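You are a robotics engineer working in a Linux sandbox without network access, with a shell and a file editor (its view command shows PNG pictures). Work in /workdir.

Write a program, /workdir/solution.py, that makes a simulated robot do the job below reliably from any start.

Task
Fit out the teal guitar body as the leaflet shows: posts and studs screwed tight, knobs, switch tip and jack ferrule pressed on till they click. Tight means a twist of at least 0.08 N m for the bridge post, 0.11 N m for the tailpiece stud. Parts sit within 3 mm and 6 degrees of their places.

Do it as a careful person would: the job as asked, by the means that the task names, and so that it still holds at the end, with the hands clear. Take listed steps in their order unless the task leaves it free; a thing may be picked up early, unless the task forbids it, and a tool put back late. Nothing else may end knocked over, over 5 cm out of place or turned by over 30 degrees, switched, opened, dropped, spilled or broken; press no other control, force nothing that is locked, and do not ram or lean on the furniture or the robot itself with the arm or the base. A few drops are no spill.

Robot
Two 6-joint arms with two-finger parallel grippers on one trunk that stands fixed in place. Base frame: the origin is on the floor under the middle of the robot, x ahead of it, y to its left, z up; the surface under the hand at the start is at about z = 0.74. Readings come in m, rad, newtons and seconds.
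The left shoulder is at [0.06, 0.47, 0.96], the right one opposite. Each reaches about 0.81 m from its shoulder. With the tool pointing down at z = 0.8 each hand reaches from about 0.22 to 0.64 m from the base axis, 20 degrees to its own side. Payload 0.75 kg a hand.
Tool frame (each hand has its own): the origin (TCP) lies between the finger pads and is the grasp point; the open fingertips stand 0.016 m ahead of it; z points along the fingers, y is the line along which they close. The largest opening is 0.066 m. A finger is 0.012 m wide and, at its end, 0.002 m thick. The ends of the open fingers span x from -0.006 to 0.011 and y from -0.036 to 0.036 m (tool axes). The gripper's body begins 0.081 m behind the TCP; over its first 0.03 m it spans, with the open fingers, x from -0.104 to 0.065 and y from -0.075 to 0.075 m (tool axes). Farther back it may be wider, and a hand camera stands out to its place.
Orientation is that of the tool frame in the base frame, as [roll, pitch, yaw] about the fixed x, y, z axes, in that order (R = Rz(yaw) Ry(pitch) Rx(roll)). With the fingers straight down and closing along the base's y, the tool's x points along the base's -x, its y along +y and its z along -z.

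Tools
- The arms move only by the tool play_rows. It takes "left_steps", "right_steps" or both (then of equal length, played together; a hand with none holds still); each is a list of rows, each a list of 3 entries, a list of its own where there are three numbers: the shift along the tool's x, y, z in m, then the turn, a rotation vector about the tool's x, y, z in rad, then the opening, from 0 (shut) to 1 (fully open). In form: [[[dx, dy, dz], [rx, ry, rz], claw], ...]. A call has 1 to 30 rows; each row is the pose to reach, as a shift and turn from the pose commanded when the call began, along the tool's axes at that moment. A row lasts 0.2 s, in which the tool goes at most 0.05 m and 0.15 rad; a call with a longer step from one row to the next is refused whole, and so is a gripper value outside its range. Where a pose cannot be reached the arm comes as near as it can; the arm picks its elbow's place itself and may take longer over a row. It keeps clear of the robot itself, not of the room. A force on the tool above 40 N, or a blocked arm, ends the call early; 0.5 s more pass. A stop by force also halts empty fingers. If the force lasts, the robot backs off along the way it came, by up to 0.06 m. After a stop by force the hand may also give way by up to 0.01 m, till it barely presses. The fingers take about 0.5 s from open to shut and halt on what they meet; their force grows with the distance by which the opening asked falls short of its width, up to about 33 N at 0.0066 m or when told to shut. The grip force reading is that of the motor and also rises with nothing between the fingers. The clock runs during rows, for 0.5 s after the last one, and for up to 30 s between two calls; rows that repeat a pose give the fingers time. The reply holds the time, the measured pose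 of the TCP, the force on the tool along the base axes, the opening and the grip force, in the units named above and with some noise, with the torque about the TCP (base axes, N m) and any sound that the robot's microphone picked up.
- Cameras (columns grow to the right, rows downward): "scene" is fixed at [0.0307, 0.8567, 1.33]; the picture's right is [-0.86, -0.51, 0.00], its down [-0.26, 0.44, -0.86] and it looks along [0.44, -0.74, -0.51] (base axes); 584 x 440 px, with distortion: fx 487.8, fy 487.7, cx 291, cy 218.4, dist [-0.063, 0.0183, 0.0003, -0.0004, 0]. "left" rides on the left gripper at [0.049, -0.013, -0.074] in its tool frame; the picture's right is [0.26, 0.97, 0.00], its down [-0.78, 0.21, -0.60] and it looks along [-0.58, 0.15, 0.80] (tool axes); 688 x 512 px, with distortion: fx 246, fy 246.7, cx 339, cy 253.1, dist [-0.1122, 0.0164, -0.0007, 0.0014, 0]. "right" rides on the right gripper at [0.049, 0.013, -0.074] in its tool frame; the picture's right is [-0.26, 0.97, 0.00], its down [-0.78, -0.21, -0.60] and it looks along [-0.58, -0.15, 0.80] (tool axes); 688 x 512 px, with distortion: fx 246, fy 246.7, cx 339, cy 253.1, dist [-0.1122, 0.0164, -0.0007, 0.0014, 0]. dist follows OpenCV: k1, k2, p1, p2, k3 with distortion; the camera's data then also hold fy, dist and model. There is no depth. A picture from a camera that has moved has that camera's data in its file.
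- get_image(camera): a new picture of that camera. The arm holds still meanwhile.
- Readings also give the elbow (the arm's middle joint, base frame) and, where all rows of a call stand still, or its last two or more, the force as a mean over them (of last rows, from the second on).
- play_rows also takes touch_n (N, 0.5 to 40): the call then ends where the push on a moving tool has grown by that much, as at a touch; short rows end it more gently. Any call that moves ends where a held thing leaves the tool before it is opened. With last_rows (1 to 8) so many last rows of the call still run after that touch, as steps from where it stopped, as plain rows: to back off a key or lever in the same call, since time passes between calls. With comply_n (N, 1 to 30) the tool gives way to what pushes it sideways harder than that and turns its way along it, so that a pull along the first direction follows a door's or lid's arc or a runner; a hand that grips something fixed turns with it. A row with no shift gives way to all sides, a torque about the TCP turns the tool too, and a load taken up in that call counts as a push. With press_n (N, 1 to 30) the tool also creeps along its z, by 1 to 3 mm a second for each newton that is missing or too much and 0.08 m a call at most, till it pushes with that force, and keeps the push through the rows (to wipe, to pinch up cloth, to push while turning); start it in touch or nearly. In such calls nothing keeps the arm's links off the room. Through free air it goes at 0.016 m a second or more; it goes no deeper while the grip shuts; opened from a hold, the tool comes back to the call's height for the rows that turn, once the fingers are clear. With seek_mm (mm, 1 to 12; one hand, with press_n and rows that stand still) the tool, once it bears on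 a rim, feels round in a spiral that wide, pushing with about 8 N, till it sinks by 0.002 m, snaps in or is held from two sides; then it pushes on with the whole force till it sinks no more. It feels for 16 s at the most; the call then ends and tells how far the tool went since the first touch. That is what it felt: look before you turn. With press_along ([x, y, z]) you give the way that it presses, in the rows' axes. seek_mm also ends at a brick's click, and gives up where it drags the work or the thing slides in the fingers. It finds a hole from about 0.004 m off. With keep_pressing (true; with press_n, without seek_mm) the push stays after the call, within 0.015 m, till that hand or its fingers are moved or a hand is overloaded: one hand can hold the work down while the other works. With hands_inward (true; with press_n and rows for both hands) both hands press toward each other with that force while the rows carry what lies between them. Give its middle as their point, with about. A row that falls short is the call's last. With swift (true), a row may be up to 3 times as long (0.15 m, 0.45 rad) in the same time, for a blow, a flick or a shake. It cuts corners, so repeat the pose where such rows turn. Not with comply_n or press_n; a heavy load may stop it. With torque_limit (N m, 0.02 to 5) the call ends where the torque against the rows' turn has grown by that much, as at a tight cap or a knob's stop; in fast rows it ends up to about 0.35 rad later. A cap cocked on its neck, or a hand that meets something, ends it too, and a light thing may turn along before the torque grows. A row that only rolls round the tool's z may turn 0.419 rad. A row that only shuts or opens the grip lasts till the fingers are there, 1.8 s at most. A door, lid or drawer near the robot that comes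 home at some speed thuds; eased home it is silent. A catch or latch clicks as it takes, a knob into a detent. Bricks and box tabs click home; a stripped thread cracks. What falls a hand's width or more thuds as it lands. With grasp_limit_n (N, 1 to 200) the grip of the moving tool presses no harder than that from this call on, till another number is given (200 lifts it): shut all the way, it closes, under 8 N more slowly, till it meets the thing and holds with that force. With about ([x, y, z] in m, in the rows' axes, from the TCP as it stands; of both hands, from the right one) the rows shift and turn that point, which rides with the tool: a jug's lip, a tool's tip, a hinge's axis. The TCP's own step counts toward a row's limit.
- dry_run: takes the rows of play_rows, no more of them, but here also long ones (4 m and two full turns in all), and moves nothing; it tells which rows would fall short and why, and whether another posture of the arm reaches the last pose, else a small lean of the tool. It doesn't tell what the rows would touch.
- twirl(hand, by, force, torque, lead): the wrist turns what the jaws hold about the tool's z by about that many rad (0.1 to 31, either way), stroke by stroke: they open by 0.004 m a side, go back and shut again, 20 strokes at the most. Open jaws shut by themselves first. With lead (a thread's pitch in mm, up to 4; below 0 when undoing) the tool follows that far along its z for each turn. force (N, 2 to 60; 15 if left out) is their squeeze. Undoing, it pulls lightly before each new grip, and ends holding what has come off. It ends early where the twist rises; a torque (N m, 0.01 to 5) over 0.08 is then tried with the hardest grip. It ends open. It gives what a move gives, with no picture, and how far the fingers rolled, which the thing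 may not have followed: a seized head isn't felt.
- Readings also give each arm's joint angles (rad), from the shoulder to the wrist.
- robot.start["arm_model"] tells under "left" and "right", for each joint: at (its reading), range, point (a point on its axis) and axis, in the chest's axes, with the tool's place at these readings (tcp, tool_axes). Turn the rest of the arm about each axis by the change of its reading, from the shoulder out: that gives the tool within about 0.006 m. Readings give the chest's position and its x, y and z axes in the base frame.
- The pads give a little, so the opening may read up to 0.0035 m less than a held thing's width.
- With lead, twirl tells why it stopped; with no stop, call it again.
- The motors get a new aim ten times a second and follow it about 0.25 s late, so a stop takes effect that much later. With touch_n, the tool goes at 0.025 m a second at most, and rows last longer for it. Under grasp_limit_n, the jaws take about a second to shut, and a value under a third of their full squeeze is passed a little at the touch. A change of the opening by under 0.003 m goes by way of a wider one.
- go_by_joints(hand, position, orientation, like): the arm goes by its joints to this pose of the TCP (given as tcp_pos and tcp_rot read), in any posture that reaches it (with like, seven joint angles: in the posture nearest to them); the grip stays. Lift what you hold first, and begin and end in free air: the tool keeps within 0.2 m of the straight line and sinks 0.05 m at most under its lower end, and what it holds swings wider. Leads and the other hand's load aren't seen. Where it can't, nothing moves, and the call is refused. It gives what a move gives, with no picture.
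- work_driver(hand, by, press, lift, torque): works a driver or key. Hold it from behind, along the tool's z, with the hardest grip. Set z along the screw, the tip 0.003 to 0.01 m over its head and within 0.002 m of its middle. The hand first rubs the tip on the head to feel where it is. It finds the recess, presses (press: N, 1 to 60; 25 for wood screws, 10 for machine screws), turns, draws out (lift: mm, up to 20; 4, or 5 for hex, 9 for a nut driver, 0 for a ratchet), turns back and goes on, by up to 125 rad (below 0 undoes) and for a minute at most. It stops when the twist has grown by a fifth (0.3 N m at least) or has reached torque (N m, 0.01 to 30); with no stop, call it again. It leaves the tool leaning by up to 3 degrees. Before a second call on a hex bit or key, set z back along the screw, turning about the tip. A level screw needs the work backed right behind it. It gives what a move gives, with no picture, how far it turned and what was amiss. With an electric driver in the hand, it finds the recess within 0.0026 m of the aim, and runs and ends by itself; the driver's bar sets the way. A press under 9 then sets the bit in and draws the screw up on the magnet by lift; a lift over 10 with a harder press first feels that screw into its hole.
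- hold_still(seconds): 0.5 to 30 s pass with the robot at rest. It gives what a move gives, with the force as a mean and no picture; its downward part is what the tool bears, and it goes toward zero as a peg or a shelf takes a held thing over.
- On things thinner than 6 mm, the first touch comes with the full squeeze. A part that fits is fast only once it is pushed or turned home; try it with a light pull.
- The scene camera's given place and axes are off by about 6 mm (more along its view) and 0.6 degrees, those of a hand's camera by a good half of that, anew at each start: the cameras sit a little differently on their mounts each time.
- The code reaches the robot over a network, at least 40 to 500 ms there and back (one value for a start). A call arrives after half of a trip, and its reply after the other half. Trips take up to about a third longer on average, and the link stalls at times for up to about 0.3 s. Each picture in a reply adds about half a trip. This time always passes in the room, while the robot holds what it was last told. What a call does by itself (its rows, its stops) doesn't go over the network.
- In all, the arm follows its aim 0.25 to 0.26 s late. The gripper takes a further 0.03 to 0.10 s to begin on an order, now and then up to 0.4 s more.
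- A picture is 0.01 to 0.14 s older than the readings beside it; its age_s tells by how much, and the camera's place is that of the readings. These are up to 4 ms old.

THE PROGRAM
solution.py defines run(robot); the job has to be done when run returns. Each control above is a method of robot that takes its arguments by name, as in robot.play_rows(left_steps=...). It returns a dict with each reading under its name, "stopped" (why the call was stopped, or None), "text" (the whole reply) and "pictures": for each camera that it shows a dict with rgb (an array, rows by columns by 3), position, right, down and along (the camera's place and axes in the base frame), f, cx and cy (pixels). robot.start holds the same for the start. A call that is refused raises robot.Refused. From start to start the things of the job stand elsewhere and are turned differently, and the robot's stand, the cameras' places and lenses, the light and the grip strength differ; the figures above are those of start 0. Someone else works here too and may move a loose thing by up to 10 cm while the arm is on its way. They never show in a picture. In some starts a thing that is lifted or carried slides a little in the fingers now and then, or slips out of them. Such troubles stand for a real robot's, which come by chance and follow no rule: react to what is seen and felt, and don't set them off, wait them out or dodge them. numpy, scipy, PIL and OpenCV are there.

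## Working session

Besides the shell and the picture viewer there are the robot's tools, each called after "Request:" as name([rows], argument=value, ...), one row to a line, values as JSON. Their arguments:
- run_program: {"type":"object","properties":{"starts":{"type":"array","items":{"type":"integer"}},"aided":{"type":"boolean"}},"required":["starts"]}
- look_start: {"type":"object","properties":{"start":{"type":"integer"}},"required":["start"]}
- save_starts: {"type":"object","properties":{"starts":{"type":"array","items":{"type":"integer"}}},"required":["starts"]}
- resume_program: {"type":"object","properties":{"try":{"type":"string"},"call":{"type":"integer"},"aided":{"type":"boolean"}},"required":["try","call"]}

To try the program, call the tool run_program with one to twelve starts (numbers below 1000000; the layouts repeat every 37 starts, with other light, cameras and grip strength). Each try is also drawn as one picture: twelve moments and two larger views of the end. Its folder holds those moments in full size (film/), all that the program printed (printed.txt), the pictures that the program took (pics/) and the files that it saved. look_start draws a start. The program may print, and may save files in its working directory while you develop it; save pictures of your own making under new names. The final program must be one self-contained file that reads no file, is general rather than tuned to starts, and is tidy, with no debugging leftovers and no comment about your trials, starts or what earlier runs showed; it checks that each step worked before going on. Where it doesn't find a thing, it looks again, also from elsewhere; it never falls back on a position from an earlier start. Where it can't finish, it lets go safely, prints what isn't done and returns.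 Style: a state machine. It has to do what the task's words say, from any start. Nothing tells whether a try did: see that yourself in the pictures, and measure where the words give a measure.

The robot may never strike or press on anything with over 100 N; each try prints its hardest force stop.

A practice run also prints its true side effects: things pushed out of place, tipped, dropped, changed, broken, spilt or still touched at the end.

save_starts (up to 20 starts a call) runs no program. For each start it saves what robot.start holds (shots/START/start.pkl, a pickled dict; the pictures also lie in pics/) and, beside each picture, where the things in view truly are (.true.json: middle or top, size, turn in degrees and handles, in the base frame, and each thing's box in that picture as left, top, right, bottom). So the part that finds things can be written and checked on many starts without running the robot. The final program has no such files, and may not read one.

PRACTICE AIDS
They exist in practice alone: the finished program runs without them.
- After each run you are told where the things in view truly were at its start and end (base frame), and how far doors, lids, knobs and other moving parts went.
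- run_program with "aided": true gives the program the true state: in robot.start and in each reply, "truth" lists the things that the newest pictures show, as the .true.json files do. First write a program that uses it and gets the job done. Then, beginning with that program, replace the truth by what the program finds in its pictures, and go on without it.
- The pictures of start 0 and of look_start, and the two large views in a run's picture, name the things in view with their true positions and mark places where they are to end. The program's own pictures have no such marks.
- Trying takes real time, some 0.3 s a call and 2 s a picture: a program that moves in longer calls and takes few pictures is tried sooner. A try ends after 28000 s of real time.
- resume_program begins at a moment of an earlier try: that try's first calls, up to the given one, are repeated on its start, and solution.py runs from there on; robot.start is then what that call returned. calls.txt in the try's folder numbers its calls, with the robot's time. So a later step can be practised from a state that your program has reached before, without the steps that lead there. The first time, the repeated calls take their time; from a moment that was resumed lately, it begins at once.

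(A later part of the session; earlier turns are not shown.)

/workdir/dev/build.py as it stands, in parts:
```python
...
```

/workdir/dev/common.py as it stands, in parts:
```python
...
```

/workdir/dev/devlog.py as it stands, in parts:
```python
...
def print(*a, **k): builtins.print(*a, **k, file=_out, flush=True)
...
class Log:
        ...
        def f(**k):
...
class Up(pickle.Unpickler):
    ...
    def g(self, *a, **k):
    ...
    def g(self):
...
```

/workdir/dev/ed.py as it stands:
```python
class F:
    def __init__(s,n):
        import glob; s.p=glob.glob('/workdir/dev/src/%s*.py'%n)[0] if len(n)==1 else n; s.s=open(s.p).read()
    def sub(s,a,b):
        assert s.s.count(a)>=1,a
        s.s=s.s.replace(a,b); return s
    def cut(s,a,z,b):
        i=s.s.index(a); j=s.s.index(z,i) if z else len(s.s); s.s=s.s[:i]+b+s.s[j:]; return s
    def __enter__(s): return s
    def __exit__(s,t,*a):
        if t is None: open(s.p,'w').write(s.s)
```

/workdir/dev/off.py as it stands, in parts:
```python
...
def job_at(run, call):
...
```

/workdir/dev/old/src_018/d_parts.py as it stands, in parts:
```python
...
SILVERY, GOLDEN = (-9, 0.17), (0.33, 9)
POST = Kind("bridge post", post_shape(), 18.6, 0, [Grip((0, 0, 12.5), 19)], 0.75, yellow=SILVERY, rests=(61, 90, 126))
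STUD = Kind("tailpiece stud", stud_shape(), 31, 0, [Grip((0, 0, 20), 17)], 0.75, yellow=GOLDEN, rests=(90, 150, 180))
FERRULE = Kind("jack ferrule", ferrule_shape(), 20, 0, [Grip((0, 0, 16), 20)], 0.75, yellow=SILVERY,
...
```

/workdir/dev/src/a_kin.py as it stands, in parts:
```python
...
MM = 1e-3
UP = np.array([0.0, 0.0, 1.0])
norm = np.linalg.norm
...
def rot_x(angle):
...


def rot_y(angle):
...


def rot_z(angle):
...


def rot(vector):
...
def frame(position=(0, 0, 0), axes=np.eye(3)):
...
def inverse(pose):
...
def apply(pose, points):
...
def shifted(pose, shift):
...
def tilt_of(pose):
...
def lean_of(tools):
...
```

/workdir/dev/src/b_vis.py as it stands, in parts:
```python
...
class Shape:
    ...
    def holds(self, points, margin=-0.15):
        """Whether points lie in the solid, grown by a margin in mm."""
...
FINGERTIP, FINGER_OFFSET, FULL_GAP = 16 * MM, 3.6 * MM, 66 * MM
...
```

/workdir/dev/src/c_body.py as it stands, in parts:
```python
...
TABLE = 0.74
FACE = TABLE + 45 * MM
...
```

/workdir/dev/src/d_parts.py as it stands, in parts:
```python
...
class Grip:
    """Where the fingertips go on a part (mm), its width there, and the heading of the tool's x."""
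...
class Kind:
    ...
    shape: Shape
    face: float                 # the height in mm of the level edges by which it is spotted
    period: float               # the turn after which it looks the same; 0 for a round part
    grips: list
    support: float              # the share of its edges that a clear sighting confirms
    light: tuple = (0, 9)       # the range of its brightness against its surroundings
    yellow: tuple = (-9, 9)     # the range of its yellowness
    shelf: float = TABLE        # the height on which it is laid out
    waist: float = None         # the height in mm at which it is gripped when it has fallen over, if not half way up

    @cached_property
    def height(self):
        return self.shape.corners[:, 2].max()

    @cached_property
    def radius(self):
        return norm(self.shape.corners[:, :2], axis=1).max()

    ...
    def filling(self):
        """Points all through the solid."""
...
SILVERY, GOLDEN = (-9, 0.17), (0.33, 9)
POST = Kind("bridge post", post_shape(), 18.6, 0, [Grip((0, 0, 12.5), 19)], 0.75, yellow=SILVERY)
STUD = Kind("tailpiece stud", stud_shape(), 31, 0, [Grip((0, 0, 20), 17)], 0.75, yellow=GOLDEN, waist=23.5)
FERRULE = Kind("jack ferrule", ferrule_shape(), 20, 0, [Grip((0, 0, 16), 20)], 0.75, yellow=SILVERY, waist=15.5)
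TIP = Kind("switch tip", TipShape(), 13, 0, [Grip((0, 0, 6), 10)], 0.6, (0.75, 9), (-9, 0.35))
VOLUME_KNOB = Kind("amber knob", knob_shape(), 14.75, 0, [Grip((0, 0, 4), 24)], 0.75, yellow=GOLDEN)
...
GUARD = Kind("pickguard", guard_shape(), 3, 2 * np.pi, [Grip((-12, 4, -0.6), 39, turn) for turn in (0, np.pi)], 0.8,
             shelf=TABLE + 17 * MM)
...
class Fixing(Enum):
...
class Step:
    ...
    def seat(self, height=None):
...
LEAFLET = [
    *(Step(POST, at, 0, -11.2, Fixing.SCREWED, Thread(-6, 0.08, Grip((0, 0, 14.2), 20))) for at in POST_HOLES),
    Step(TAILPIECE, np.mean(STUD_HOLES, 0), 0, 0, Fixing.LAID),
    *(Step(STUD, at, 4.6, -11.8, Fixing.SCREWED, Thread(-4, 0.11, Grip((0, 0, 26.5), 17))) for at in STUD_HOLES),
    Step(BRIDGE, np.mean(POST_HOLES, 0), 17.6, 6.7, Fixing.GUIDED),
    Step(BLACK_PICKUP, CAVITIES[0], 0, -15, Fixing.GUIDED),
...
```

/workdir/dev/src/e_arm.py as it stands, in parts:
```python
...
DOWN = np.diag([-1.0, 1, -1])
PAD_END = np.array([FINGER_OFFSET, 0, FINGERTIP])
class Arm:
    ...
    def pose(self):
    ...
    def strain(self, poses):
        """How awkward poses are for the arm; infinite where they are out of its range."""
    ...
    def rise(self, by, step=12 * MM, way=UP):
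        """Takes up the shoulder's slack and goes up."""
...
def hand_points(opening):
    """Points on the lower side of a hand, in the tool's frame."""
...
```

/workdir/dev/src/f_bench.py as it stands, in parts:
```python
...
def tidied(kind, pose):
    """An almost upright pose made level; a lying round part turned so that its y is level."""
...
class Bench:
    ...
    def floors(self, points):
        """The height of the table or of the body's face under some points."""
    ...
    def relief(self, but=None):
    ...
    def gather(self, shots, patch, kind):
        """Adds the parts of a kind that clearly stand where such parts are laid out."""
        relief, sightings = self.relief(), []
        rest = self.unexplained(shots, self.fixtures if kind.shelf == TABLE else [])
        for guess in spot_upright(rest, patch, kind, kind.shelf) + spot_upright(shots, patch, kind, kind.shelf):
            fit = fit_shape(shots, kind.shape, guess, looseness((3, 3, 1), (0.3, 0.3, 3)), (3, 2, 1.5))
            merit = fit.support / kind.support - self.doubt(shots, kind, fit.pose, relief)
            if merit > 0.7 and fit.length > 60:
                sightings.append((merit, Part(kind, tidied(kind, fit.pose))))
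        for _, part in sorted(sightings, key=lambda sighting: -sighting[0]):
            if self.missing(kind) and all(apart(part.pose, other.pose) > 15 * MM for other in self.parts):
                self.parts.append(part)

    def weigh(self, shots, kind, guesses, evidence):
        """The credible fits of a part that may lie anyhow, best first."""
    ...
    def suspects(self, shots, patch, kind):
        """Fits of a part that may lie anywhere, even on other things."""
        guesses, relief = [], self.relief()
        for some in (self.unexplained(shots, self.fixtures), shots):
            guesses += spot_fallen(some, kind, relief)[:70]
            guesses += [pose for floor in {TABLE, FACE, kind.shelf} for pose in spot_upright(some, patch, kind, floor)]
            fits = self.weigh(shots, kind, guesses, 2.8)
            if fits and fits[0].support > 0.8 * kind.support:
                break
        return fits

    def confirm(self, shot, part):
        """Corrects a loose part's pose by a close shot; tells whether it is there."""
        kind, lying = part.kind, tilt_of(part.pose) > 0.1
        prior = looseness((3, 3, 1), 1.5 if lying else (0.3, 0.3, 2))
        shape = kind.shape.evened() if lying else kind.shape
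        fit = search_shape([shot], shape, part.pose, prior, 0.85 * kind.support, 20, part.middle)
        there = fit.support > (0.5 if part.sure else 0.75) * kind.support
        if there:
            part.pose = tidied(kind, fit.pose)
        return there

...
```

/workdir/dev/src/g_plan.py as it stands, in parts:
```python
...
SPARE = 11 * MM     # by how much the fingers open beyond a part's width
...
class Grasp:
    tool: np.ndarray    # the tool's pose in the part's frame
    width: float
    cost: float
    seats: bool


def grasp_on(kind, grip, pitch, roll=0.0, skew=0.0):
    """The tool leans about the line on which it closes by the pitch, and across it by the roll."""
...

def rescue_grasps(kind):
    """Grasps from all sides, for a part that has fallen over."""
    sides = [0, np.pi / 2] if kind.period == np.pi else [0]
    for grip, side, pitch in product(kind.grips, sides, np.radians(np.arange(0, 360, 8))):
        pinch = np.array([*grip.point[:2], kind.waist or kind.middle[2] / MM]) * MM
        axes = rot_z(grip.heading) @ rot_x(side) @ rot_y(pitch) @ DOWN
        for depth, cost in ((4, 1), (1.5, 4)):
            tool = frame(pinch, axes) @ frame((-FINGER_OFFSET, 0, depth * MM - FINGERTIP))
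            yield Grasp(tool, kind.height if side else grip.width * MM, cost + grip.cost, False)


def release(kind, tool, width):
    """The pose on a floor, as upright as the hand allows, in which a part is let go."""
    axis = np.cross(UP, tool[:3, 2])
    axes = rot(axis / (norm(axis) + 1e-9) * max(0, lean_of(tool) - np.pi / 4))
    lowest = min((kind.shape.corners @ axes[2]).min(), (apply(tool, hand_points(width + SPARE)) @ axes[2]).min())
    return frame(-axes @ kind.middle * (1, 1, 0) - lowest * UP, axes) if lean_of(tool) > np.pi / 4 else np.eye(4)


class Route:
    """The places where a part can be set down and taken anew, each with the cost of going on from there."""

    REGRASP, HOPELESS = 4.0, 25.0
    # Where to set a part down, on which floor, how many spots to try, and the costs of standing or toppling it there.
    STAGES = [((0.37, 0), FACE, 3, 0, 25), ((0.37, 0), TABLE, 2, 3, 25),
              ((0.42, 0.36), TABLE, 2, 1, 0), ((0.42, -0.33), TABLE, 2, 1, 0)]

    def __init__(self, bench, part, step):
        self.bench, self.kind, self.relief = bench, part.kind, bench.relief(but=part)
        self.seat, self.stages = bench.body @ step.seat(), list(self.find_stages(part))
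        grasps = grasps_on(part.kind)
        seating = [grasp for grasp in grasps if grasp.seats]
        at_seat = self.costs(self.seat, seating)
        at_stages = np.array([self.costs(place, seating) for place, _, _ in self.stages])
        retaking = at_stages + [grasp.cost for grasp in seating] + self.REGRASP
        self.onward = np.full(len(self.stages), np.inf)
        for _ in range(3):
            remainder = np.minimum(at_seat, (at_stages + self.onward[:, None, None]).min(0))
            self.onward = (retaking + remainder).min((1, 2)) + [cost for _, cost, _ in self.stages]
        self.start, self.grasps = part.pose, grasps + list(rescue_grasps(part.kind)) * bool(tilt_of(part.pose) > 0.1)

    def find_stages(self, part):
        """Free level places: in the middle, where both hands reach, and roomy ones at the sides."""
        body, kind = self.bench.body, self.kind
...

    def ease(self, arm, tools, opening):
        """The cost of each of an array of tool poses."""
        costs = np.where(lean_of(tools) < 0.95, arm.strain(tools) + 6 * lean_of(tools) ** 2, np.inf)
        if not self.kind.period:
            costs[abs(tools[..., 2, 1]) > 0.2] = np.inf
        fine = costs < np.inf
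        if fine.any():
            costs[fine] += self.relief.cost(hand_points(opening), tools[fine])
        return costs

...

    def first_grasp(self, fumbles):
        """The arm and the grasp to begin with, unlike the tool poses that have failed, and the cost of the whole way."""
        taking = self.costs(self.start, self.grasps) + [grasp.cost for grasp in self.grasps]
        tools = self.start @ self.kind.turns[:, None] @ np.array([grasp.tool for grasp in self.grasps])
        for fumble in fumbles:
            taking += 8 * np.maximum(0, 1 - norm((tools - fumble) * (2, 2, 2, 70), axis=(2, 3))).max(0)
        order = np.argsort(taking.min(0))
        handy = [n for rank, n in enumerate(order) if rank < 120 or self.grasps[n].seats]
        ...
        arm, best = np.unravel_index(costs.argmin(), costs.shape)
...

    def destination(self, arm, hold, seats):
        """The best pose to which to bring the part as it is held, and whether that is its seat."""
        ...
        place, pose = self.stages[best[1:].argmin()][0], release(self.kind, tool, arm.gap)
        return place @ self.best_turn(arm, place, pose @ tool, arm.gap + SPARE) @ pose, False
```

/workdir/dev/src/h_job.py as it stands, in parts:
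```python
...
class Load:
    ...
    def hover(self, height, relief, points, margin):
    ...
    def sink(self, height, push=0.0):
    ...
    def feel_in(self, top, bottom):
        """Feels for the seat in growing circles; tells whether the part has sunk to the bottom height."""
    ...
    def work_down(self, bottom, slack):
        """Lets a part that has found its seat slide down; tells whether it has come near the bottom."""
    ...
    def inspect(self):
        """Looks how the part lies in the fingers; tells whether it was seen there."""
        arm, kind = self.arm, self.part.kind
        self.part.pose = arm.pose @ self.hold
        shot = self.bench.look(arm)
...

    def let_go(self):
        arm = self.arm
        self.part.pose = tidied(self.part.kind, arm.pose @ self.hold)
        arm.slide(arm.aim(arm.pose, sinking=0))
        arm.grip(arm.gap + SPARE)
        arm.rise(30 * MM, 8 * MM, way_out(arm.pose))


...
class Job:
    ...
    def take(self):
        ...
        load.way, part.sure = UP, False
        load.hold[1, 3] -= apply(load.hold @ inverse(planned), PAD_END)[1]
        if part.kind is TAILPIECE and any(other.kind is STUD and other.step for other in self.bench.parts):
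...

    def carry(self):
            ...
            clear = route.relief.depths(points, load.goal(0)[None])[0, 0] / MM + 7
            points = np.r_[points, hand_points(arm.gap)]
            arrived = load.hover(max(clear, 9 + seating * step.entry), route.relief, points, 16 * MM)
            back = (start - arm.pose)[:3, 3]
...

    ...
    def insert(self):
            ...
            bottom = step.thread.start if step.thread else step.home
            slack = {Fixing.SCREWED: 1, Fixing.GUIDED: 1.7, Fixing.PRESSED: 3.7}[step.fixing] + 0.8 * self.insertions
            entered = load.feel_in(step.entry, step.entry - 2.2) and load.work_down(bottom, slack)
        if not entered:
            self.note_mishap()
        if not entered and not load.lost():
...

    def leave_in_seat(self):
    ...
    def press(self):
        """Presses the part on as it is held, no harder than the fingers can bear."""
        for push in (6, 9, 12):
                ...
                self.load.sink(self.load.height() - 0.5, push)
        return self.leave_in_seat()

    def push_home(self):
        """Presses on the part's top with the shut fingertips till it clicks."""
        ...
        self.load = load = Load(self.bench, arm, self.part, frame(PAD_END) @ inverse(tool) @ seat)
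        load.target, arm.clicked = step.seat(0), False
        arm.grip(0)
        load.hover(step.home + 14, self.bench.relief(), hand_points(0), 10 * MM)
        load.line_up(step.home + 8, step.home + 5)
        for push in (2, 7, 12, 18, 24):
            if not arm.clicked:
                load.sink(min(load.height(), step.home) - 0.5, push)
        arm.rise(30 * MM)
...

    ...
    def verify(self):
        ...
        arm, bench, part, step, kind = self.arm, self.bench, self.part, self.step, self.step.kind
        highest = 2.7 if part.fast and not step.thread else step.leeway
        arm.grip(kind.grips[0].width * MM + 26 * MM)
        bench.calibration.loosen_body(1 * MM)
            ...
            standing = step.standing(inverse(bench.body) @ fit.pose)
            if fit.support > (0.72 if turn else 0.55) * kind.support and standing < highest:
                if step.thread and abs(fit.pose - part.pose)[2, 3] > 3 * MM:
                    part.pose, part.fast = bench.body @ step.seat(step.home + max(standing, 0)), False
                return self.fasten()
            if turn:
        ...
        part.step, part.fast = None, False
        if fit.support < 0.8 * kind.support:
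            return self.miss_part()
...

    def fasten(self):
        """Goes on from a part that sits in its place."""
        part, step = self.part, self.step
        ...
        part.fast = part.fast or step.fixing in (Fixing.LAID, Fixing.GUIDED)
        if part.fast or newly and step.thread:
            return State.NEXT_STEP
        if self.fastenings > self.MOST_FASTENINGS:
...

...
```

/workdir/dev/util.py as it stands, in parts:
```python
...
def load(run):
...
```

View /tmp/a.png

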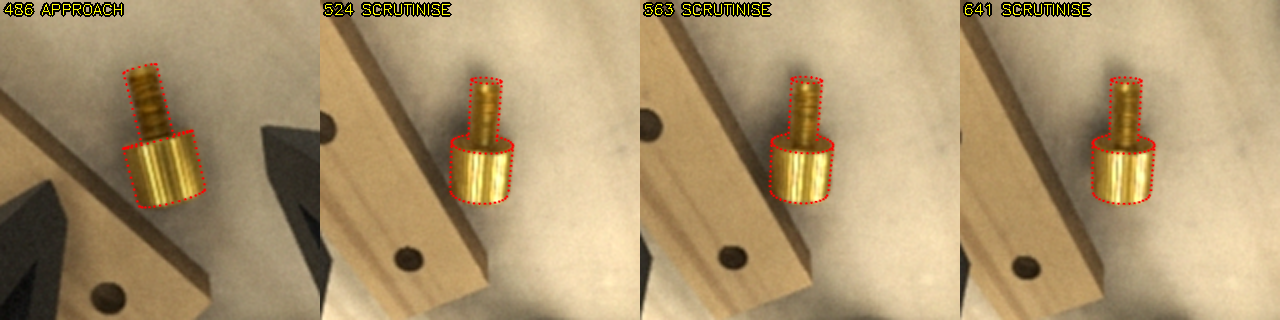

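```bash
cd /workdir/dev && cp -r src old/src_021 && cat > e1.py <<'E'
from ed import *
with F('d') as f:
    f.sub('''    waist: float = None         # the height in mm at which it is gripped when it has fallen over, if not half way up
''','''    waists: tuple = ()          # the heights and widths in mm by which a stepped part can be gripped when it lies
''')
    f.sub('''[Grip((0, 0, 12.5), 19)], 0.75, yellow=SILVERY)''','''[Grip((0, 0, 12.5), 19)], 0.75, yellow=SILVERY,
            waists=((15, 19), (4, 7.6)))''')
    f.sub('''yellow=GOLDEN, waist=23.5)''','''yellow=GOLDEN,
            waists=((23.5, 17), (7, 7.8)))''')
    f.sub('''yellow=SILVERY, waist=15.5)''','''yellow=SILVERY,
               waists=((15.5, 20), (4, 12)))''')
    f.sub('[Grip((0, 0, 6), 10)], 0.6,','[Grip((0, 0, 6), 10)], 0.72,')
with F('f') as f:
    f.sub('if merit > 0.7 and','if merit > 0.6 and')
    f.cut('''            fits = self.weigh(shots, kind, guesses, 2.8)''','''    def confirm(''','''        return self.weigh(shots, kind, guesses, 2.8)

''')
with F('g') as f:
    f.sub('''    seats: bool

''','''    seats: bool
    aside: float = 0.0  # how far the part lies off the middle of the open fingers

''')
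    f.cut('def rescue_grasps','class Route','''def rescue_grasps(kind):
    """Grasps from all sides, for a part that has fallen over or is hemmed in."""
    middle, reaches = kind.middle[2] / MM, ((4, 0, 1), (1.5, 0, 4), (2.5, -4, 5), (2.5, 4, 5))
    for grip, pitch, (depth, aside, cost) in product(kind.grips, np.radians(np.arange(0, 360, 8)), reaches):
        pinches = [(*waist, 0) for waist in kind.waists or [(middle, grip.width)]] + [(middle, 2 * middle, np.pi / 2)]
        for rank, (height, width, side) in enumerate(pinches):
            tool = frame(np.array([*grip.point[:2], height]) * MM, rot_z(grip.heading) @ rot_x(side) @ rot_y(pitch) @ DOWN)
            tool = tool @ frame((-FINGER_OFFSET, 0, depth * MM - FINGERTIP))
            if not kind.shape.holds(apply(tool, hand_points((width + 3 + 6 * (kind is GUARD)) * MM))).any():
                yield Grasp(tool @ frame((0, -aside * MM, 0)), width * MM, cost + grip.cost + 3 * rank, False, aside * MM)


def release(kind, tool, width):
    """The pose on a floor in which a part is let go: as upright as the hand allows, unless it would topple back."""
    if lean_of(tool) < np.pi / 4:
        return np.eye(4)
    axis, corners = np.cross(UP, tool[:3, 2] + 1e-6), kind.shape.corners
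    turns = Rotation.from_rotvec(np.outer(lean_of(tool) + np.radians(np.arange(-45, 46, 3)), axis / norm(axis))).as_matrix()
    energies = -((corners - kind.filling.mean(0)) @ turns[:, 2].T).min(0)
    axes = turns[np.argmax(np.diff(energies, append=1) > 0)]
    lowest = (np.r_[corners, apply(tool, hand_points(width + SPARE))] @ axes[2]).min()
    return frame(-axes @ kind.middle * (1, 1, 0) - lowest * UP, axes)


''')
    f.sub('''        self.start, self.grasps = part.pose, grasps + list(rescue_grasps(part.kind)) * bool(tilt_of(part.pose) > 0.1)
''','''        self.start, self.grasps = part.pose, grasps
        if tilt_of(part.pose) > 0.1 or self.costs(part.pose, grasps).min() > self.HOPELESS:
            self.grasps += rescue_grasps(part.kind)
''')
    f.cut('    def ease(self','    def first_grasp','''    def ease(self, arm, poses, tools, opening):
        """The cost of holding the part at each of an array of poses. A top that points outward is hard to get at."""
        tools, tops, outward = poses @ tools, poses[..., :2, 2], poses[..., :2, 3] - arm.linkage.shoulder[:2]
        averted = (tops * outward).sum(-1) / norm(outward, axis=-1) + norm(tops, axis=-1)
        costs = arm.strain(tools) + 6 * lean_of(tools) ** 2 + 3 * averted ** 2
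        costs += 40 * tools[..., 2, 1] ** 2 * (not self.kind.period)
        fine = (costs < np.inf) & (lean_of(tools) < 0.95)
        if fine.any():
            costs[fine] += self.relief.cost(hand_points(opening), tools[fine])
        return np.where(fine, costs, np.inf)

    def costs(self, place, grasps, releases=None):
        """For each arm and grasp, the cost of holding the part at a place, or in its pose of release there."""
        poses = place @ self.kind.turns[:, None] @ np.array(releases or [np.eye(4)] * len(grasps))
        tools, widths = np.array([grasp.tool for grasp in grasps]), np.array([grasp.width for grasp in grasps])
        costs = np.zeros((2, len(grasps)))
        for (n, arm), width in product(enumerate(self.bench.arms), set(widths)):
            these = widths == width
            costs[n, these] = self.ease(arm, poses[:, these], tools[these], width + SPARE).min(0)
        return costs

    def ways_on(self, grasps):
        """For the seat and each stage, for each arm and each grasp, the cost of the whole way by that place."""
        releases = [release(self.kind, grasp.tool, grasp.width) for grasp in grasps]
        tilts = np.array([tilt_of(pose) for pose in releases])
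        return np.array([self.costs(self.seat, grasps) + [0 if grasp.seats else np.inf for grasp in grasps]]
                        + [self.costs(place, grasps, releases) + onward + 12 * tilts + lying * (tilts > 0.15)
                           for (place, _, lying), onward in zip(self.stages, self.onward)])

    def best_turn(self, arm, place, tool, opening, pose=np.eye(4)):
        """The turn to the easiest among the part's equal poses at a place."""
        return self.kind.turns[self.ease(arm, place @ self.kind.turns @ pose, tool, opening).argmin()]

''')
    f.sub('self.best_turn(arm, place, pose @ tool, arm.gap + SPARE) @ pose','self.best_turn(arm, place, tool, arm.gap + SPARE, pose) @ pose')
    f.sub('and the costs of standing or toppling it there.','and the costs of standing or laying it there.')
    f.sub('''    STAGES = [((0.37, 0), FACE, 3, 0, 25), ((0.37, 0), TABLE, 2, 3, 25),
              ((0.42, 0.36), TABLE, 2, 1, 0), ((0.42, -0.33), TABLE, 2, 1, 0)]''','''    STAGES = [((0.37, 0), FACE, 3, 0, 30), ((0.37, 0), TABLE, 2, 3, 30),
              ((0.46, 0.36), TABLE, 2, 1, 5), ((0.46, -0.33), TABLE, 2, 1, 5)]''')
with F('h') as f:
    f.sub('''apply(load.hold @ inverse(planned), PAD_END)[1]''','''apply(load.hold @ inverse(planned), PAD_END)[1] + self.grasp.aside''')
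    f.sub('''        arm.grip(arm.gap + SPARE)
        arm.rise(30 * MM, 8 * MM, way_out''','''        arm.grip(max(arm.gap, 0 if kind.period else 2 * kind.radius - MM) + SPARE)
        arm.rise(30 * MM, 8 * MM, way_out''')
    f.sub('''        arm = self.arm
        self.part.pose = tidied(self.part.kind, arm.pose @ self.hold)''','''        arm, kind = self.arm, self.part.kind
        self.part.pose = tidied(kind, arm.pose @ self.hold)''')
    f.sub('''            points = np.r_[points, hand_points(arm.gap)]
            arrived = load.hover(max(clear, 9 + seating * step.entry), route.relief, points, 16 * MM)''','''            points, margin = np.r_[points, hand_points(arm.gap)], 14 * MM + 0.3 * step.kind.radius
            arrived = load.hover(max(clear, 9 + seating * step.entry), route.relief, points, margin)''')
    f.cut('''            slack = {Fixing.SCREWED''','''        if not entered:
''','''            slack = {Fixing.SCREWED: -0.28 * bottom, Fixing.GUIDED: 2.5, Fixing.PRESSED: 4.5}[step.fixing]
            patience = 0.7 + 0.3 * self.insertions
            entered = load.feel_in(step.entry, step.entry - 2.2 / patience ** 2) and load.work_down(bottom, slack * patience)
''')
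    f.cut('''        """Presses the part on as it is held''','''        return self.leave_in_seat()

    def push_home''','''        """Presses the part on as it is held, no harder than the fingers can bear. It may click before it is quite home."""
        for push in (6, 9, 12):
            if not self.arm.clicked or self.load.height() > self.step.home + push / 12:
                self.load.sink(self.load.height() - 0.5, push)
''')
    f.sub('''        load.target, arm.clicked = step.seat(0), False
''','''        load.target, arm.clicked = step.seat(0), self.part.fast
''')
    f.sub('''        for push in (2, 7, 12, 18, 24):
            if not arm.clicked:
''','''        for push in (2, 7, 12, 18, 24):
            if not arm.clicked or push < 15:
''')
    f.sub('''        highest = 2.7 if part.fast and not step.thread else step.leeway
''','')
    f.sub('and standing < highest:','and standing < step.leeway:')
    f.sub('return self.fasten()','return self.fasten(standing)')
    f.sub('if fit.support < 0.8 * kind.support:','if fit.support < 0.95 * kind.support:')
    f.sub('''    def fasten(self):
        """Goes on from a part that sits in its place."""''','''    def fasten(self, standing):
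        """Goes on from a part that sits in its seat, so many mm over its home."""''')
    f.sub('''        if part.fast or newly and step.thread:
''','''        proud = newly and step.fixing is Fixing.PRESSED and standing > 3
        if part.fast and not proud or newly and step.thread:
''')
E
python3 e1.py; python3 build.py y21.py; cat t5.py
```

```text
from off import *
def show(B,part,step):
    t=time.time(); r=Route(B,part,step); arm,g,c=r.first_grasp(); arm.readings[arm.name+'_finger_gap']=g.width
    turn=r.best_turn(arm,part.pose,g.tool,g.width+SPARE); p,s=r.destination(arm,inverse(turn@g.tool),g.seats)
    print('%s t%d: %s c%.1f rel %d lean %d w%d ->'%(part.kind.name,np.degrees(tilt_of(part.pose)),arm.name,c,np.degrees(lean_of(g.tool)),np.degrees(lean_of(part.pose@turn@g.tool)),g.width*1e3),s,(p[:3,3]*1e3).astype(int),'t%d lean %d %.0fs'%(np.degrees(tilt_of(p)),np.degrees(lean_of(p@turn@g.tool)),time.time()-t))
j=job_at('018_start6',34); B=j.bench
for p in B.parts:
    if p.kind is POST: show(B,p,LEAFLET[0])
j=job_at('018_start2',551); B=j.bench
p=[p for p in B.parts if p.kind is SILVER_PICKUP][0]; show(B,p,LEAFLET[7])
for ax in (rot_x(1.57),rot_y(1.57),rot_x(3.14)):
    p.pose=frame((.49,-.2,0),ax); p.pose=shifted(p.pose,UP*(TABLE-apply(p.pose,p.kind.shape.corners)[:,2].min())); show(B,p,LEAFLET[7])
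p.pose=frame((.332,.059,.776),rot_z(np.radians(76))@rot_x(-np.radians(60)))@frame(-p.kind.middle); show(B,p,LEAFLET[7])
j=job_at('018_start2',468); B=j.bench
for k,n in ((BRIDGE,5),(TONE_KNOB,14),(TIP,13),(FERRULE,11),(GUARD,10)):
  p=[p for p in B.parts if p.kind is k][0]; at=p.pose[:3,3].copy()
  for ax in (rot_y(0),rot_y(1.57),rot_y(2.9)):
    p.pose=frame(at,ax); p.pose=shifted(p.pose,UP*(at[2]-apply(p.pose,p.kind.shape.corners)[:,2].min())); show(B,p,LEAFLET[n])
```

```bash
cd /workdir/dev && python3 - <<'E'
from ed import *
with F('g') as f:
    f.sub('hand_points((width + 3 + 6 * (kind is GUARD)) * MM))).any()','hand_points(width * MM)), -1.6).any()')
E
cat > t5.py <<'E'
# simulate righting: t5.py seed step-indices
from off import *
def rest(kind,R):
    com=kind.filling.mean(0); C=kind.shape.corners-com; h=lambda R:-(C@R[2]).min()
    for st in (.03,.005):
        for _ in range(200):
            c=[rot(np.array([np.cos(a),np.sin(a),0])*st)@R for a in np.arange(0,6.28,.2618)]; b=min(c,key=h)
            if h(b)>h(R)-1e-7: break
            R=b
    return R
def put(B,p,at,R):
    R=rest(p.kind,R); z=B.floors(np.array([at]))[0]; P=frame((*at[:2],0),R)@frame(-p.kind.middle)
    p.pose=tidied(p.kind,shifted(P,UP*(z-apply(P,p.kind.shape.corners)[:,2].min())))
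dice=np.random.default_rng(int(sys.argv[1]))
for n in map(int,sys.argv[2:]):
    B=job_at('021_start10',46).bench; step=LEAFLET[n]; p=[p for p in B.parts if p.kind is step.kind][0]
    at=p.middle if p.kind.shelf==TABLE else np.array([.35,.45,0])
    while tilt_of(p.pose)<.2: put(B,p,at,Rotation.random(random_state=dice).as_matrix())
    o=step.kind.name; t=time.time()
    for k in range(7):
        r=Route(B,p,step); arm,g,c=r.first_grasp([]); arm.readings[arm.name+'_finger_gap']=g.width
        if c==np.inf: o+=' INF'; break
        turn=r.best_turn(arm,p.pose,g.tool,g.width+SPARE); q,s=r.destination(arm,inverse(turn@g.tool),g.seats)
        o+=' | t%d %s c%d l%d w%d>%s%d l%d'%(np.degrees(tilt_of(p.pose)),arm.name[0],c,np.degrees(lean_of(p.pose@turn@g.tool)),g.width*1e3,'SEAT' if s else 'ft'[int(q[2,3]<.78)],np.degrees(tilt_of(q)),np.degrees(lean_of(q@turn@g.tool)))
        if s: break
        put(B,p,apply(q,p.kind.middle),q[:3,:3])
    print(o,'%.0fs'%((time.time()-t)/(k+1)),flush=True)
E
(python3 t5.py 1 0 0 0 3 3 3 11 11 13 13 14 14 12 > /tmp/o1 2>&1 &) ; python3 t5.py 2 2 2 5 5 6 6 8 10; sleep 5; cat /tmp/o1
```

```text
tailpiece | t142 r c41 l52 w11>t45 l45 | t0 r c4 l7 w18>f0 l7 | t0 l c0 l0 w18>SEAT0 l0 2s
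tailpiece | t179 r c42 l51 w18>f83 l45 | t0 r c4 l0 w18>f0 l0 | t0 l c0 l0 w18>SEAT0 l0 2s
bridge | t90 r c42 l7 w13>t45 l45 | t45 r c10 l34 w14>f0 l10 | t0 l c0 l0 w14>SEAT0 l0 3s
bridge | t149 r c52 l50 w14>f91 l45 | t90 r c10 l42 w14>SEAT0 l48 3s
black pickup | t179 r c40 l35 w38>t99 l45 | t90 r c26 l2 w38>t42 l45 | t0 r c2 l19 w38>SEAT0 l19 2s
black pickup | t179 r c39 l44 w38>t91 l45 | t90 r c26 l2 w38>t42 l45 | t0 r c2 l19 w38>SEAT0 l19 2s
pickup ring | t179 r c51 l4 w47>t179 l3 | t179 r c50 l4 w47>t179 l3 | t179 r c50 l4 w47>t179 l3 | t179 r c50 l4 w47>t179 l3 | t179 r c50 l4 w47>t179 l3 | t179 r c50 l4 w47>t179 l3 | t179 r c50 l4 w47>t179 l3 3s
pickguard | t107 l c30 l32 w3>f45 l45 | t0 l c0 l7 w39>SEAT0 l7 2s
bridge post | t63 r c4 l27 w19>SEAT0 l36 2s
bridge post | t89 r c8 l41 w19>SEAT0 l48 3s
bridge post | t89 r c13 l41 w19>SEAT0 l48 2s
tailpiece stud | t89 r c44 l1 w17>t87 l0 | t89 r c13 l41 w17>f3 l45 | t0 l c0 l0 w17>SEAT0 l0 2s
tailpiece stud | t89 r c43 l1 w17>t87 l0 | t89 r c33 l1 w17>t87 l0 | t89 r c33 l1 w17>t87 l0 | t89 r c33 l1 w17>t87 l0 | t89 r c33 l1 w17>t87 l0 | t89 r c33 l1 w17>t87 l0 | t89 r c33 l1 w17>t87 l0 2s
tailpiece stud | t90 r c16 l44 w17>f3 l45 | t0 l c0 l0 w17>SEAT0 l0 1s
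jack ferrule | t179 l c38 l43 w20>t91 l45 | t89 l c8 l41 w20>SEAT0 l48 2s
jack ferrule | t179 l c38 l43 w20>t91 l45 | t89 l c8 l41 w20>SEAT0 l48 2s
switch tip | t85 l c14 l37 w10>f3 l45 | t0 r c0 l7 w10>SEAT0 l7 1s
switch tip | t85 l c36 l21 w10>t18 l45 | t0 l c4 l0 w10>f0 l0 | t0 r c0 l7 w10>SEAT0 l7 1s
black knob | t93 l c8 l45 w24>SEAT0 l48 2s
black knob | t93 l c53 l31 w24>t92 l12 | t93 l c24 l5 w24>t42 l45 | t0 l c0 l0 w24>SEAT0 l0 2s
switch washer | t179 l c56 l3 w33>t179 l3 | t179 l c56 l4 w33>t179 l3 | t179 l c56 l3 w33>t179 l3 | t179 l c56 l3 w33>t179 l3 | t179 l c56 l3 w33>t179 l3 | t179 l c56 l3 w33>t179 l3 | t179 l c56 l3 w33>t179 l3 2s
```

```bash
cd /workdir/dev; wc -l src/*.py; cat src/g_plan.py
```

```text
   161 src/a_kin.py
   311 src/b_vis.py
   187 src/c_body.py
   330 src/d_parts.py
   249 src/e_arm.py
   188 src/f_bench.py
   154 src/g_plan.py
   596 src/h_job.py
  2176 total
# ---------------------------------------------------------------- the way of a part to its seat

SPARE = 11 * MM     # by how much the fingers open beyond a part's width


@dataclass
class Grasp:
    tool: np.ndarray    # the tool's pose in the part's frame
    width: float
    cost: float
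    seats: bool
    aside: float = 0.0  # how far the part lies off the middle of the open fingers


def grasp_on(kind, grip, pitch, roll=0.0, skew=0.0):
    """The tool leans about the line on which it closes by the pitch, and across it by the roll."""
    axes = rot_z(grip.heading + skew) @ rot_x(roll) @ rot_y(pitch) @ DOWN
    along_pad = FINGER_OFFSET - (kind.height < 4 * MM) * np.clip(20 * axes[2, 0], -3, 3) * MM
    tool = frame((np.array(grip.point) + 3 * UP) * MM, axes) @ frame((-along_pad, 0, 3 * MM - FINGERTIP))
    half = (grip.width * MM + SPARE) / 2
    lowest = apply(tool, PAD_END + list(product((-4.9 * MM, 4.9 * MM), (-half, half), [0])))[:, 2].min()
    floor = min(grip.point[2], 3) if roll else grip.point[2]
    tool = shifted(tool, UP * (floor * MM - lowest))
    bite = kind.height - apply(tool, PAD_END)[2] - abs(np.sin(roll)) * grip.width * MM / 2
    cost = grip.cost + 1.5 * bool(roll or skew) + 12 * (roll ** 2 + skew ** 2) + (np.inf if roll and bite < 3 * MM else 0)
    return Grasp(tool, grip.width * MM, cost, grip.seats and not (roll or skew))


def grasps_on(kind):
    slants = np.radians([0, -11, 11, -22, 22] if kind.period == np.pi else [0])
    choices = product(kind.grips, np.radians(np.arange(-48, 49, 4)), slants, slants)
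    return [grasp for grasp in (grasp_on(kind, *choice) for choice in choices) if grasp.cost < np.inf]


def rescue_grasps(kind):
    """Grasps from all sides, for a part that has fallen over or is hemmed in."""
    middle, reaches = kind.middle[2] / MM, ((4, 0, 1), (1.5, 0, 4), (2.5, -4, 5), (2.5, 4, 5))
    for grip, pitch, (depth, aside, cost) in product(kind.grips, np.radians(np.arange(0, 360, 8)), reaches):
        pinches = [(*waist, 0) for waist in kind.waists or [(middle, grip.width)]] + [(middle, 2 * middle, np.pi / 2)]
        for rank, (height, width, side) in enumerate(pinches):
            tool = frame(np.array([*grip.point[:2], height]) * MM, rot_z(grip.heading) @ rot_x(side) @ rot_y(pitch) @ DOWN)
            tool = tool @ frame((-FINGER_OFFSET, 0, depth * MM - FINGERTIP))
            if not kind.shape.holds(apply(tool, hand_points(width * MM)), -1.6).any():
                yield Grasp(tool @ frame((0, -aside * MM, 0)), width * MM, cost + grip.cost + 3 * rank, False, aside * MM)


def release(kind, tool, width):
    """The pose on a floor in which a part is let go: as upright as the hand allows, unless it would topple back."""
    if lean_of(tool) < np.pi / 4:
        return np.eye(4)
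    axis, corners = np.cross(UP, tool[:3, 2] + 1e-6), kind.shape.corners
    turns = Rotation.from_rotvec(np.outer(lean_of(tool) + np.radians(np.arange(-45, 46, 3)), axis / norm(axis))).as_matrix()
    energies = -((corners - kind.filling.mean(0)) @ turns[:, 2].T).min(0)
    axes = turns[np.argmax(np.diff(energies, append=1) > 0)]
    lowest = (np.r_[corners, apply(tool, hand_points(width + SPARE))] @ axes[2]).min()
    return frame(-axes @ kind.middle * (1, 1, 0) - lowest * UP, axes)


class Route:
    """The places where a part can be set down and taken anew, each with the cost of going on from there."""

    REGRASP, HOPELESS = 4.0, 25.0
    # Where to set a part down, on which floor, how many spots to try, and the costs of standing or laying it there.
    STAGES = [((0.37, 0), FACE, 3, 0, 30), ((0.37, 0), TABLE, 2, 3, 30),
              ((0.46, 0.36), TABLE, 2, 1, 5), ((0.46, -0.33), TABLE, 2, 1, 5)]

    def __init__(self, bench, part, step):
        self.bench, self.kind, self.relief = bench, part.kind, bench.relief(but=part)
        self.seat, self.stages = bench.body @ step.seat(), list(self.find_stages(part))
        grasps = grasps_on(part.kind)
        seating = [grasp for grasp in grasps if grasp.seats]
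        at_seat = self.costs(self.seat, seating)
        at_stages = np.array([self.costs(place, seating) for place, _, _ in self.stages])
        retaking = at_stages + [grasp.cost for grasp in seating] + self.REGRASP
        self.onward = np.full(len(self.stages), np.inf)
        for _ in range(3):
            remainder = np.minimum(at_seat, (at_stages + self.onward[:, None, None]).min(0))
            self.onward = (retaking + remainder).min((1, 2)) + [cost for _, cost, _ in self.stages]
        self.start, self.grasps = part.pose, grasps
        if tilt_of(part.pose) > 0.1 or self.costs(part.pose, grasps).min() > self.HOPELESS:
            self.grasps += rescue_grasps(part.kind)

    def find_stages(self, part):
        """Free level places: in the middle, where both hands reach, and roomy ones at the sides."""
        body, kind = self.bench.body, self.kind
        spots = np.array(list(product(body[0, 3] + np.arange(-0.17, 0.1, 0.008), np.arange(-0.46, 0.46, 0.008), [0])))
        spots[:, 2] = self.bench.floors(spots)
        rough = self.bench.relief(but=part)
        for hollow in BODY.hollows:
            rough.add(apply(body, hollow) + 2 * MM * UP)
        footprint = np.r_[kind.filling[:60], np.concatenate(list(kind.shape.solids(np.eye(4))))] * (1, 1, 0)
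        yaws = np.arange(0, kind.period or 0.1, np.pi / 6)
        for yaw, (anchor, floor, count, *costs) in product(yaws, self.STAGES):
            poses = np.array([frame(spot, rot_z(yaw)) for spot in spots[spots[:, 2] == floor]])
            poses = poses[rough.depths(footprint, poses)[:, 2] < 0.7 * MM]
            crowding = sum(rough.overlap(around(kind.radius + room, 24), poses) > MM for room in (0, 0.012, 0.024))
            near = poses[np.argsort(norm((poses[:, :2, 3] - anchor) * (0.6, 1), axis=1) + 0.1 * abs(anchor[1]) * crowding)]
            for _ in range(count if kind.period else 2 * count):
                yield from ((pose, *costs) for pose in near[:1])
                near = near[norm(near[:, :2, 3] - near[:1, :2, 3], axis=1) > 30 * MM]

    def ease(self, arm, poses, tools, opening):
        """The cost of holding the part at each of an array of poses. A top that points outward is hard to get at."""
        tools, tops, outward = poses @ tools, poses[..., :2, 2], poses[..., :2, 3] - arm.linkage.shoulder[:2]
        averted = (tops * outward).sum(-1) / norm(outward, axis=-1) + norm(tops, axis=-1)
        costs = arm.strain(tools) + 6 * lean_of(tools) ** 2 + 3 * averted ** 2
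        costs += 40 * tools[..., 2, 1] ** 2 * (not self.kind.period)
        fine = (costs < np.inf) & (lean_of(tools) < 0.95)
        if fine.any():
            costs[fine] += self.relief.cost(hand_points(opening), tools[fine])
        return np.where(fine, costs, np.inf)

    def costs(self, place, grasps, releases=None):
        """For each arm and grasp, the cost of holding the part at a place, or in its pose of release there."""
        poses = place @ self.kind.turns[:, None] @ np.array(releases or [np.eye(4)] * len(grasps))
        tools, widths = np.array([grasp.tool for grasp in grasps]), np.array([grasp.width for grasp in grasps])
        costs = np.zeros((2, len(grasps)))
        for (n, arm), width in product(enumerate(self.bench.arms), set(widths)):
            these = widths == width
            costs[n, these] = self.ease(arm, poses[:, these], tools[these], width + SPARE).min(0)
        return costs

    def ways_on(self, grasps):
        """For the seat and each stage, for each arm and each grasp, the cost of the whole way by that place."""
        releases = [release(self.kind, grasp.tool, grasp.width) for grasp in grasps]
        tilts = np.array([tilt_of(pose) for pose in releases])
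        return np.array([self.costs(self.seat, grasps) + [0 if grasp.seats else np.inf for grasp in grasps]]
                        + [self.costs(place, grasps, releases) + onward + 12 * tilts + lying * (tilts > 0.15)
                           for (place, _, lying), onward in zip(self.stages, self.onward)])

    def best_turn(self, arm, place, tool, opening, pose=np.eye(4)):
        """The turn to the easiest among the part's equal poses at a place."""
        return self.kind.turns[self.ease(arm, place @ self.kind.turns @ pose, tool, opening).argmin()]

    def first_grasp(self, fumbles):
        """The arm and the grasp to begin with, unlike the tool poses that have failed, and the cost of the whole way."""
        taking = self.costs(self.start, self.grasps) + [grasp.cost for grasp in self.grasps]
        tools = self.start @ self.kind.turns[:, None] @ np.array([grasp.tool for grasp in self.grasps])
        for fumble in fumbles:
            taking += 8 * np.maximum(0, 1 - norm((tools - fumble) * (2, 2, 2, 70), axis=(2, 3))).max(0)
        order = np.argsort(taking.min(0))
        handy = [n for rank, n in enumerate(order) if rank < 120 or self.grasps[n].seats]
        costs = taking[:, handy] + self.ways_on([self.grasps[n] for n in handy]).min(0)
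        arm, best = np.unravel_index(costs.argmin(), costs.shape)
        return self.bench.arms[arm], self.grasps[handy[best]], costs.min()

    def destination(self, arm, hold, seats):
        """The best pose to which to bring the part as it is held, and whether that is its seat."""
        tool = inverse(hold)
        best = self.ways_on([Grasp(tool, arm.gap, 0, seats)])[:, self.bench.arms.index(arm), 0]
        if seats and best[0] <= best.min() + 1:
            return self.seat @ self.best_turn(arm, self.seat, tool, arm.gap + SPARE), True
        place, pose = self.stages[best[1:].argmin()][0], release(self.kind, tool, arm.gap)
        return place @ self.best_turn(arm, place, tool, arm.gap + SPARE, pose) @ pose, False
```

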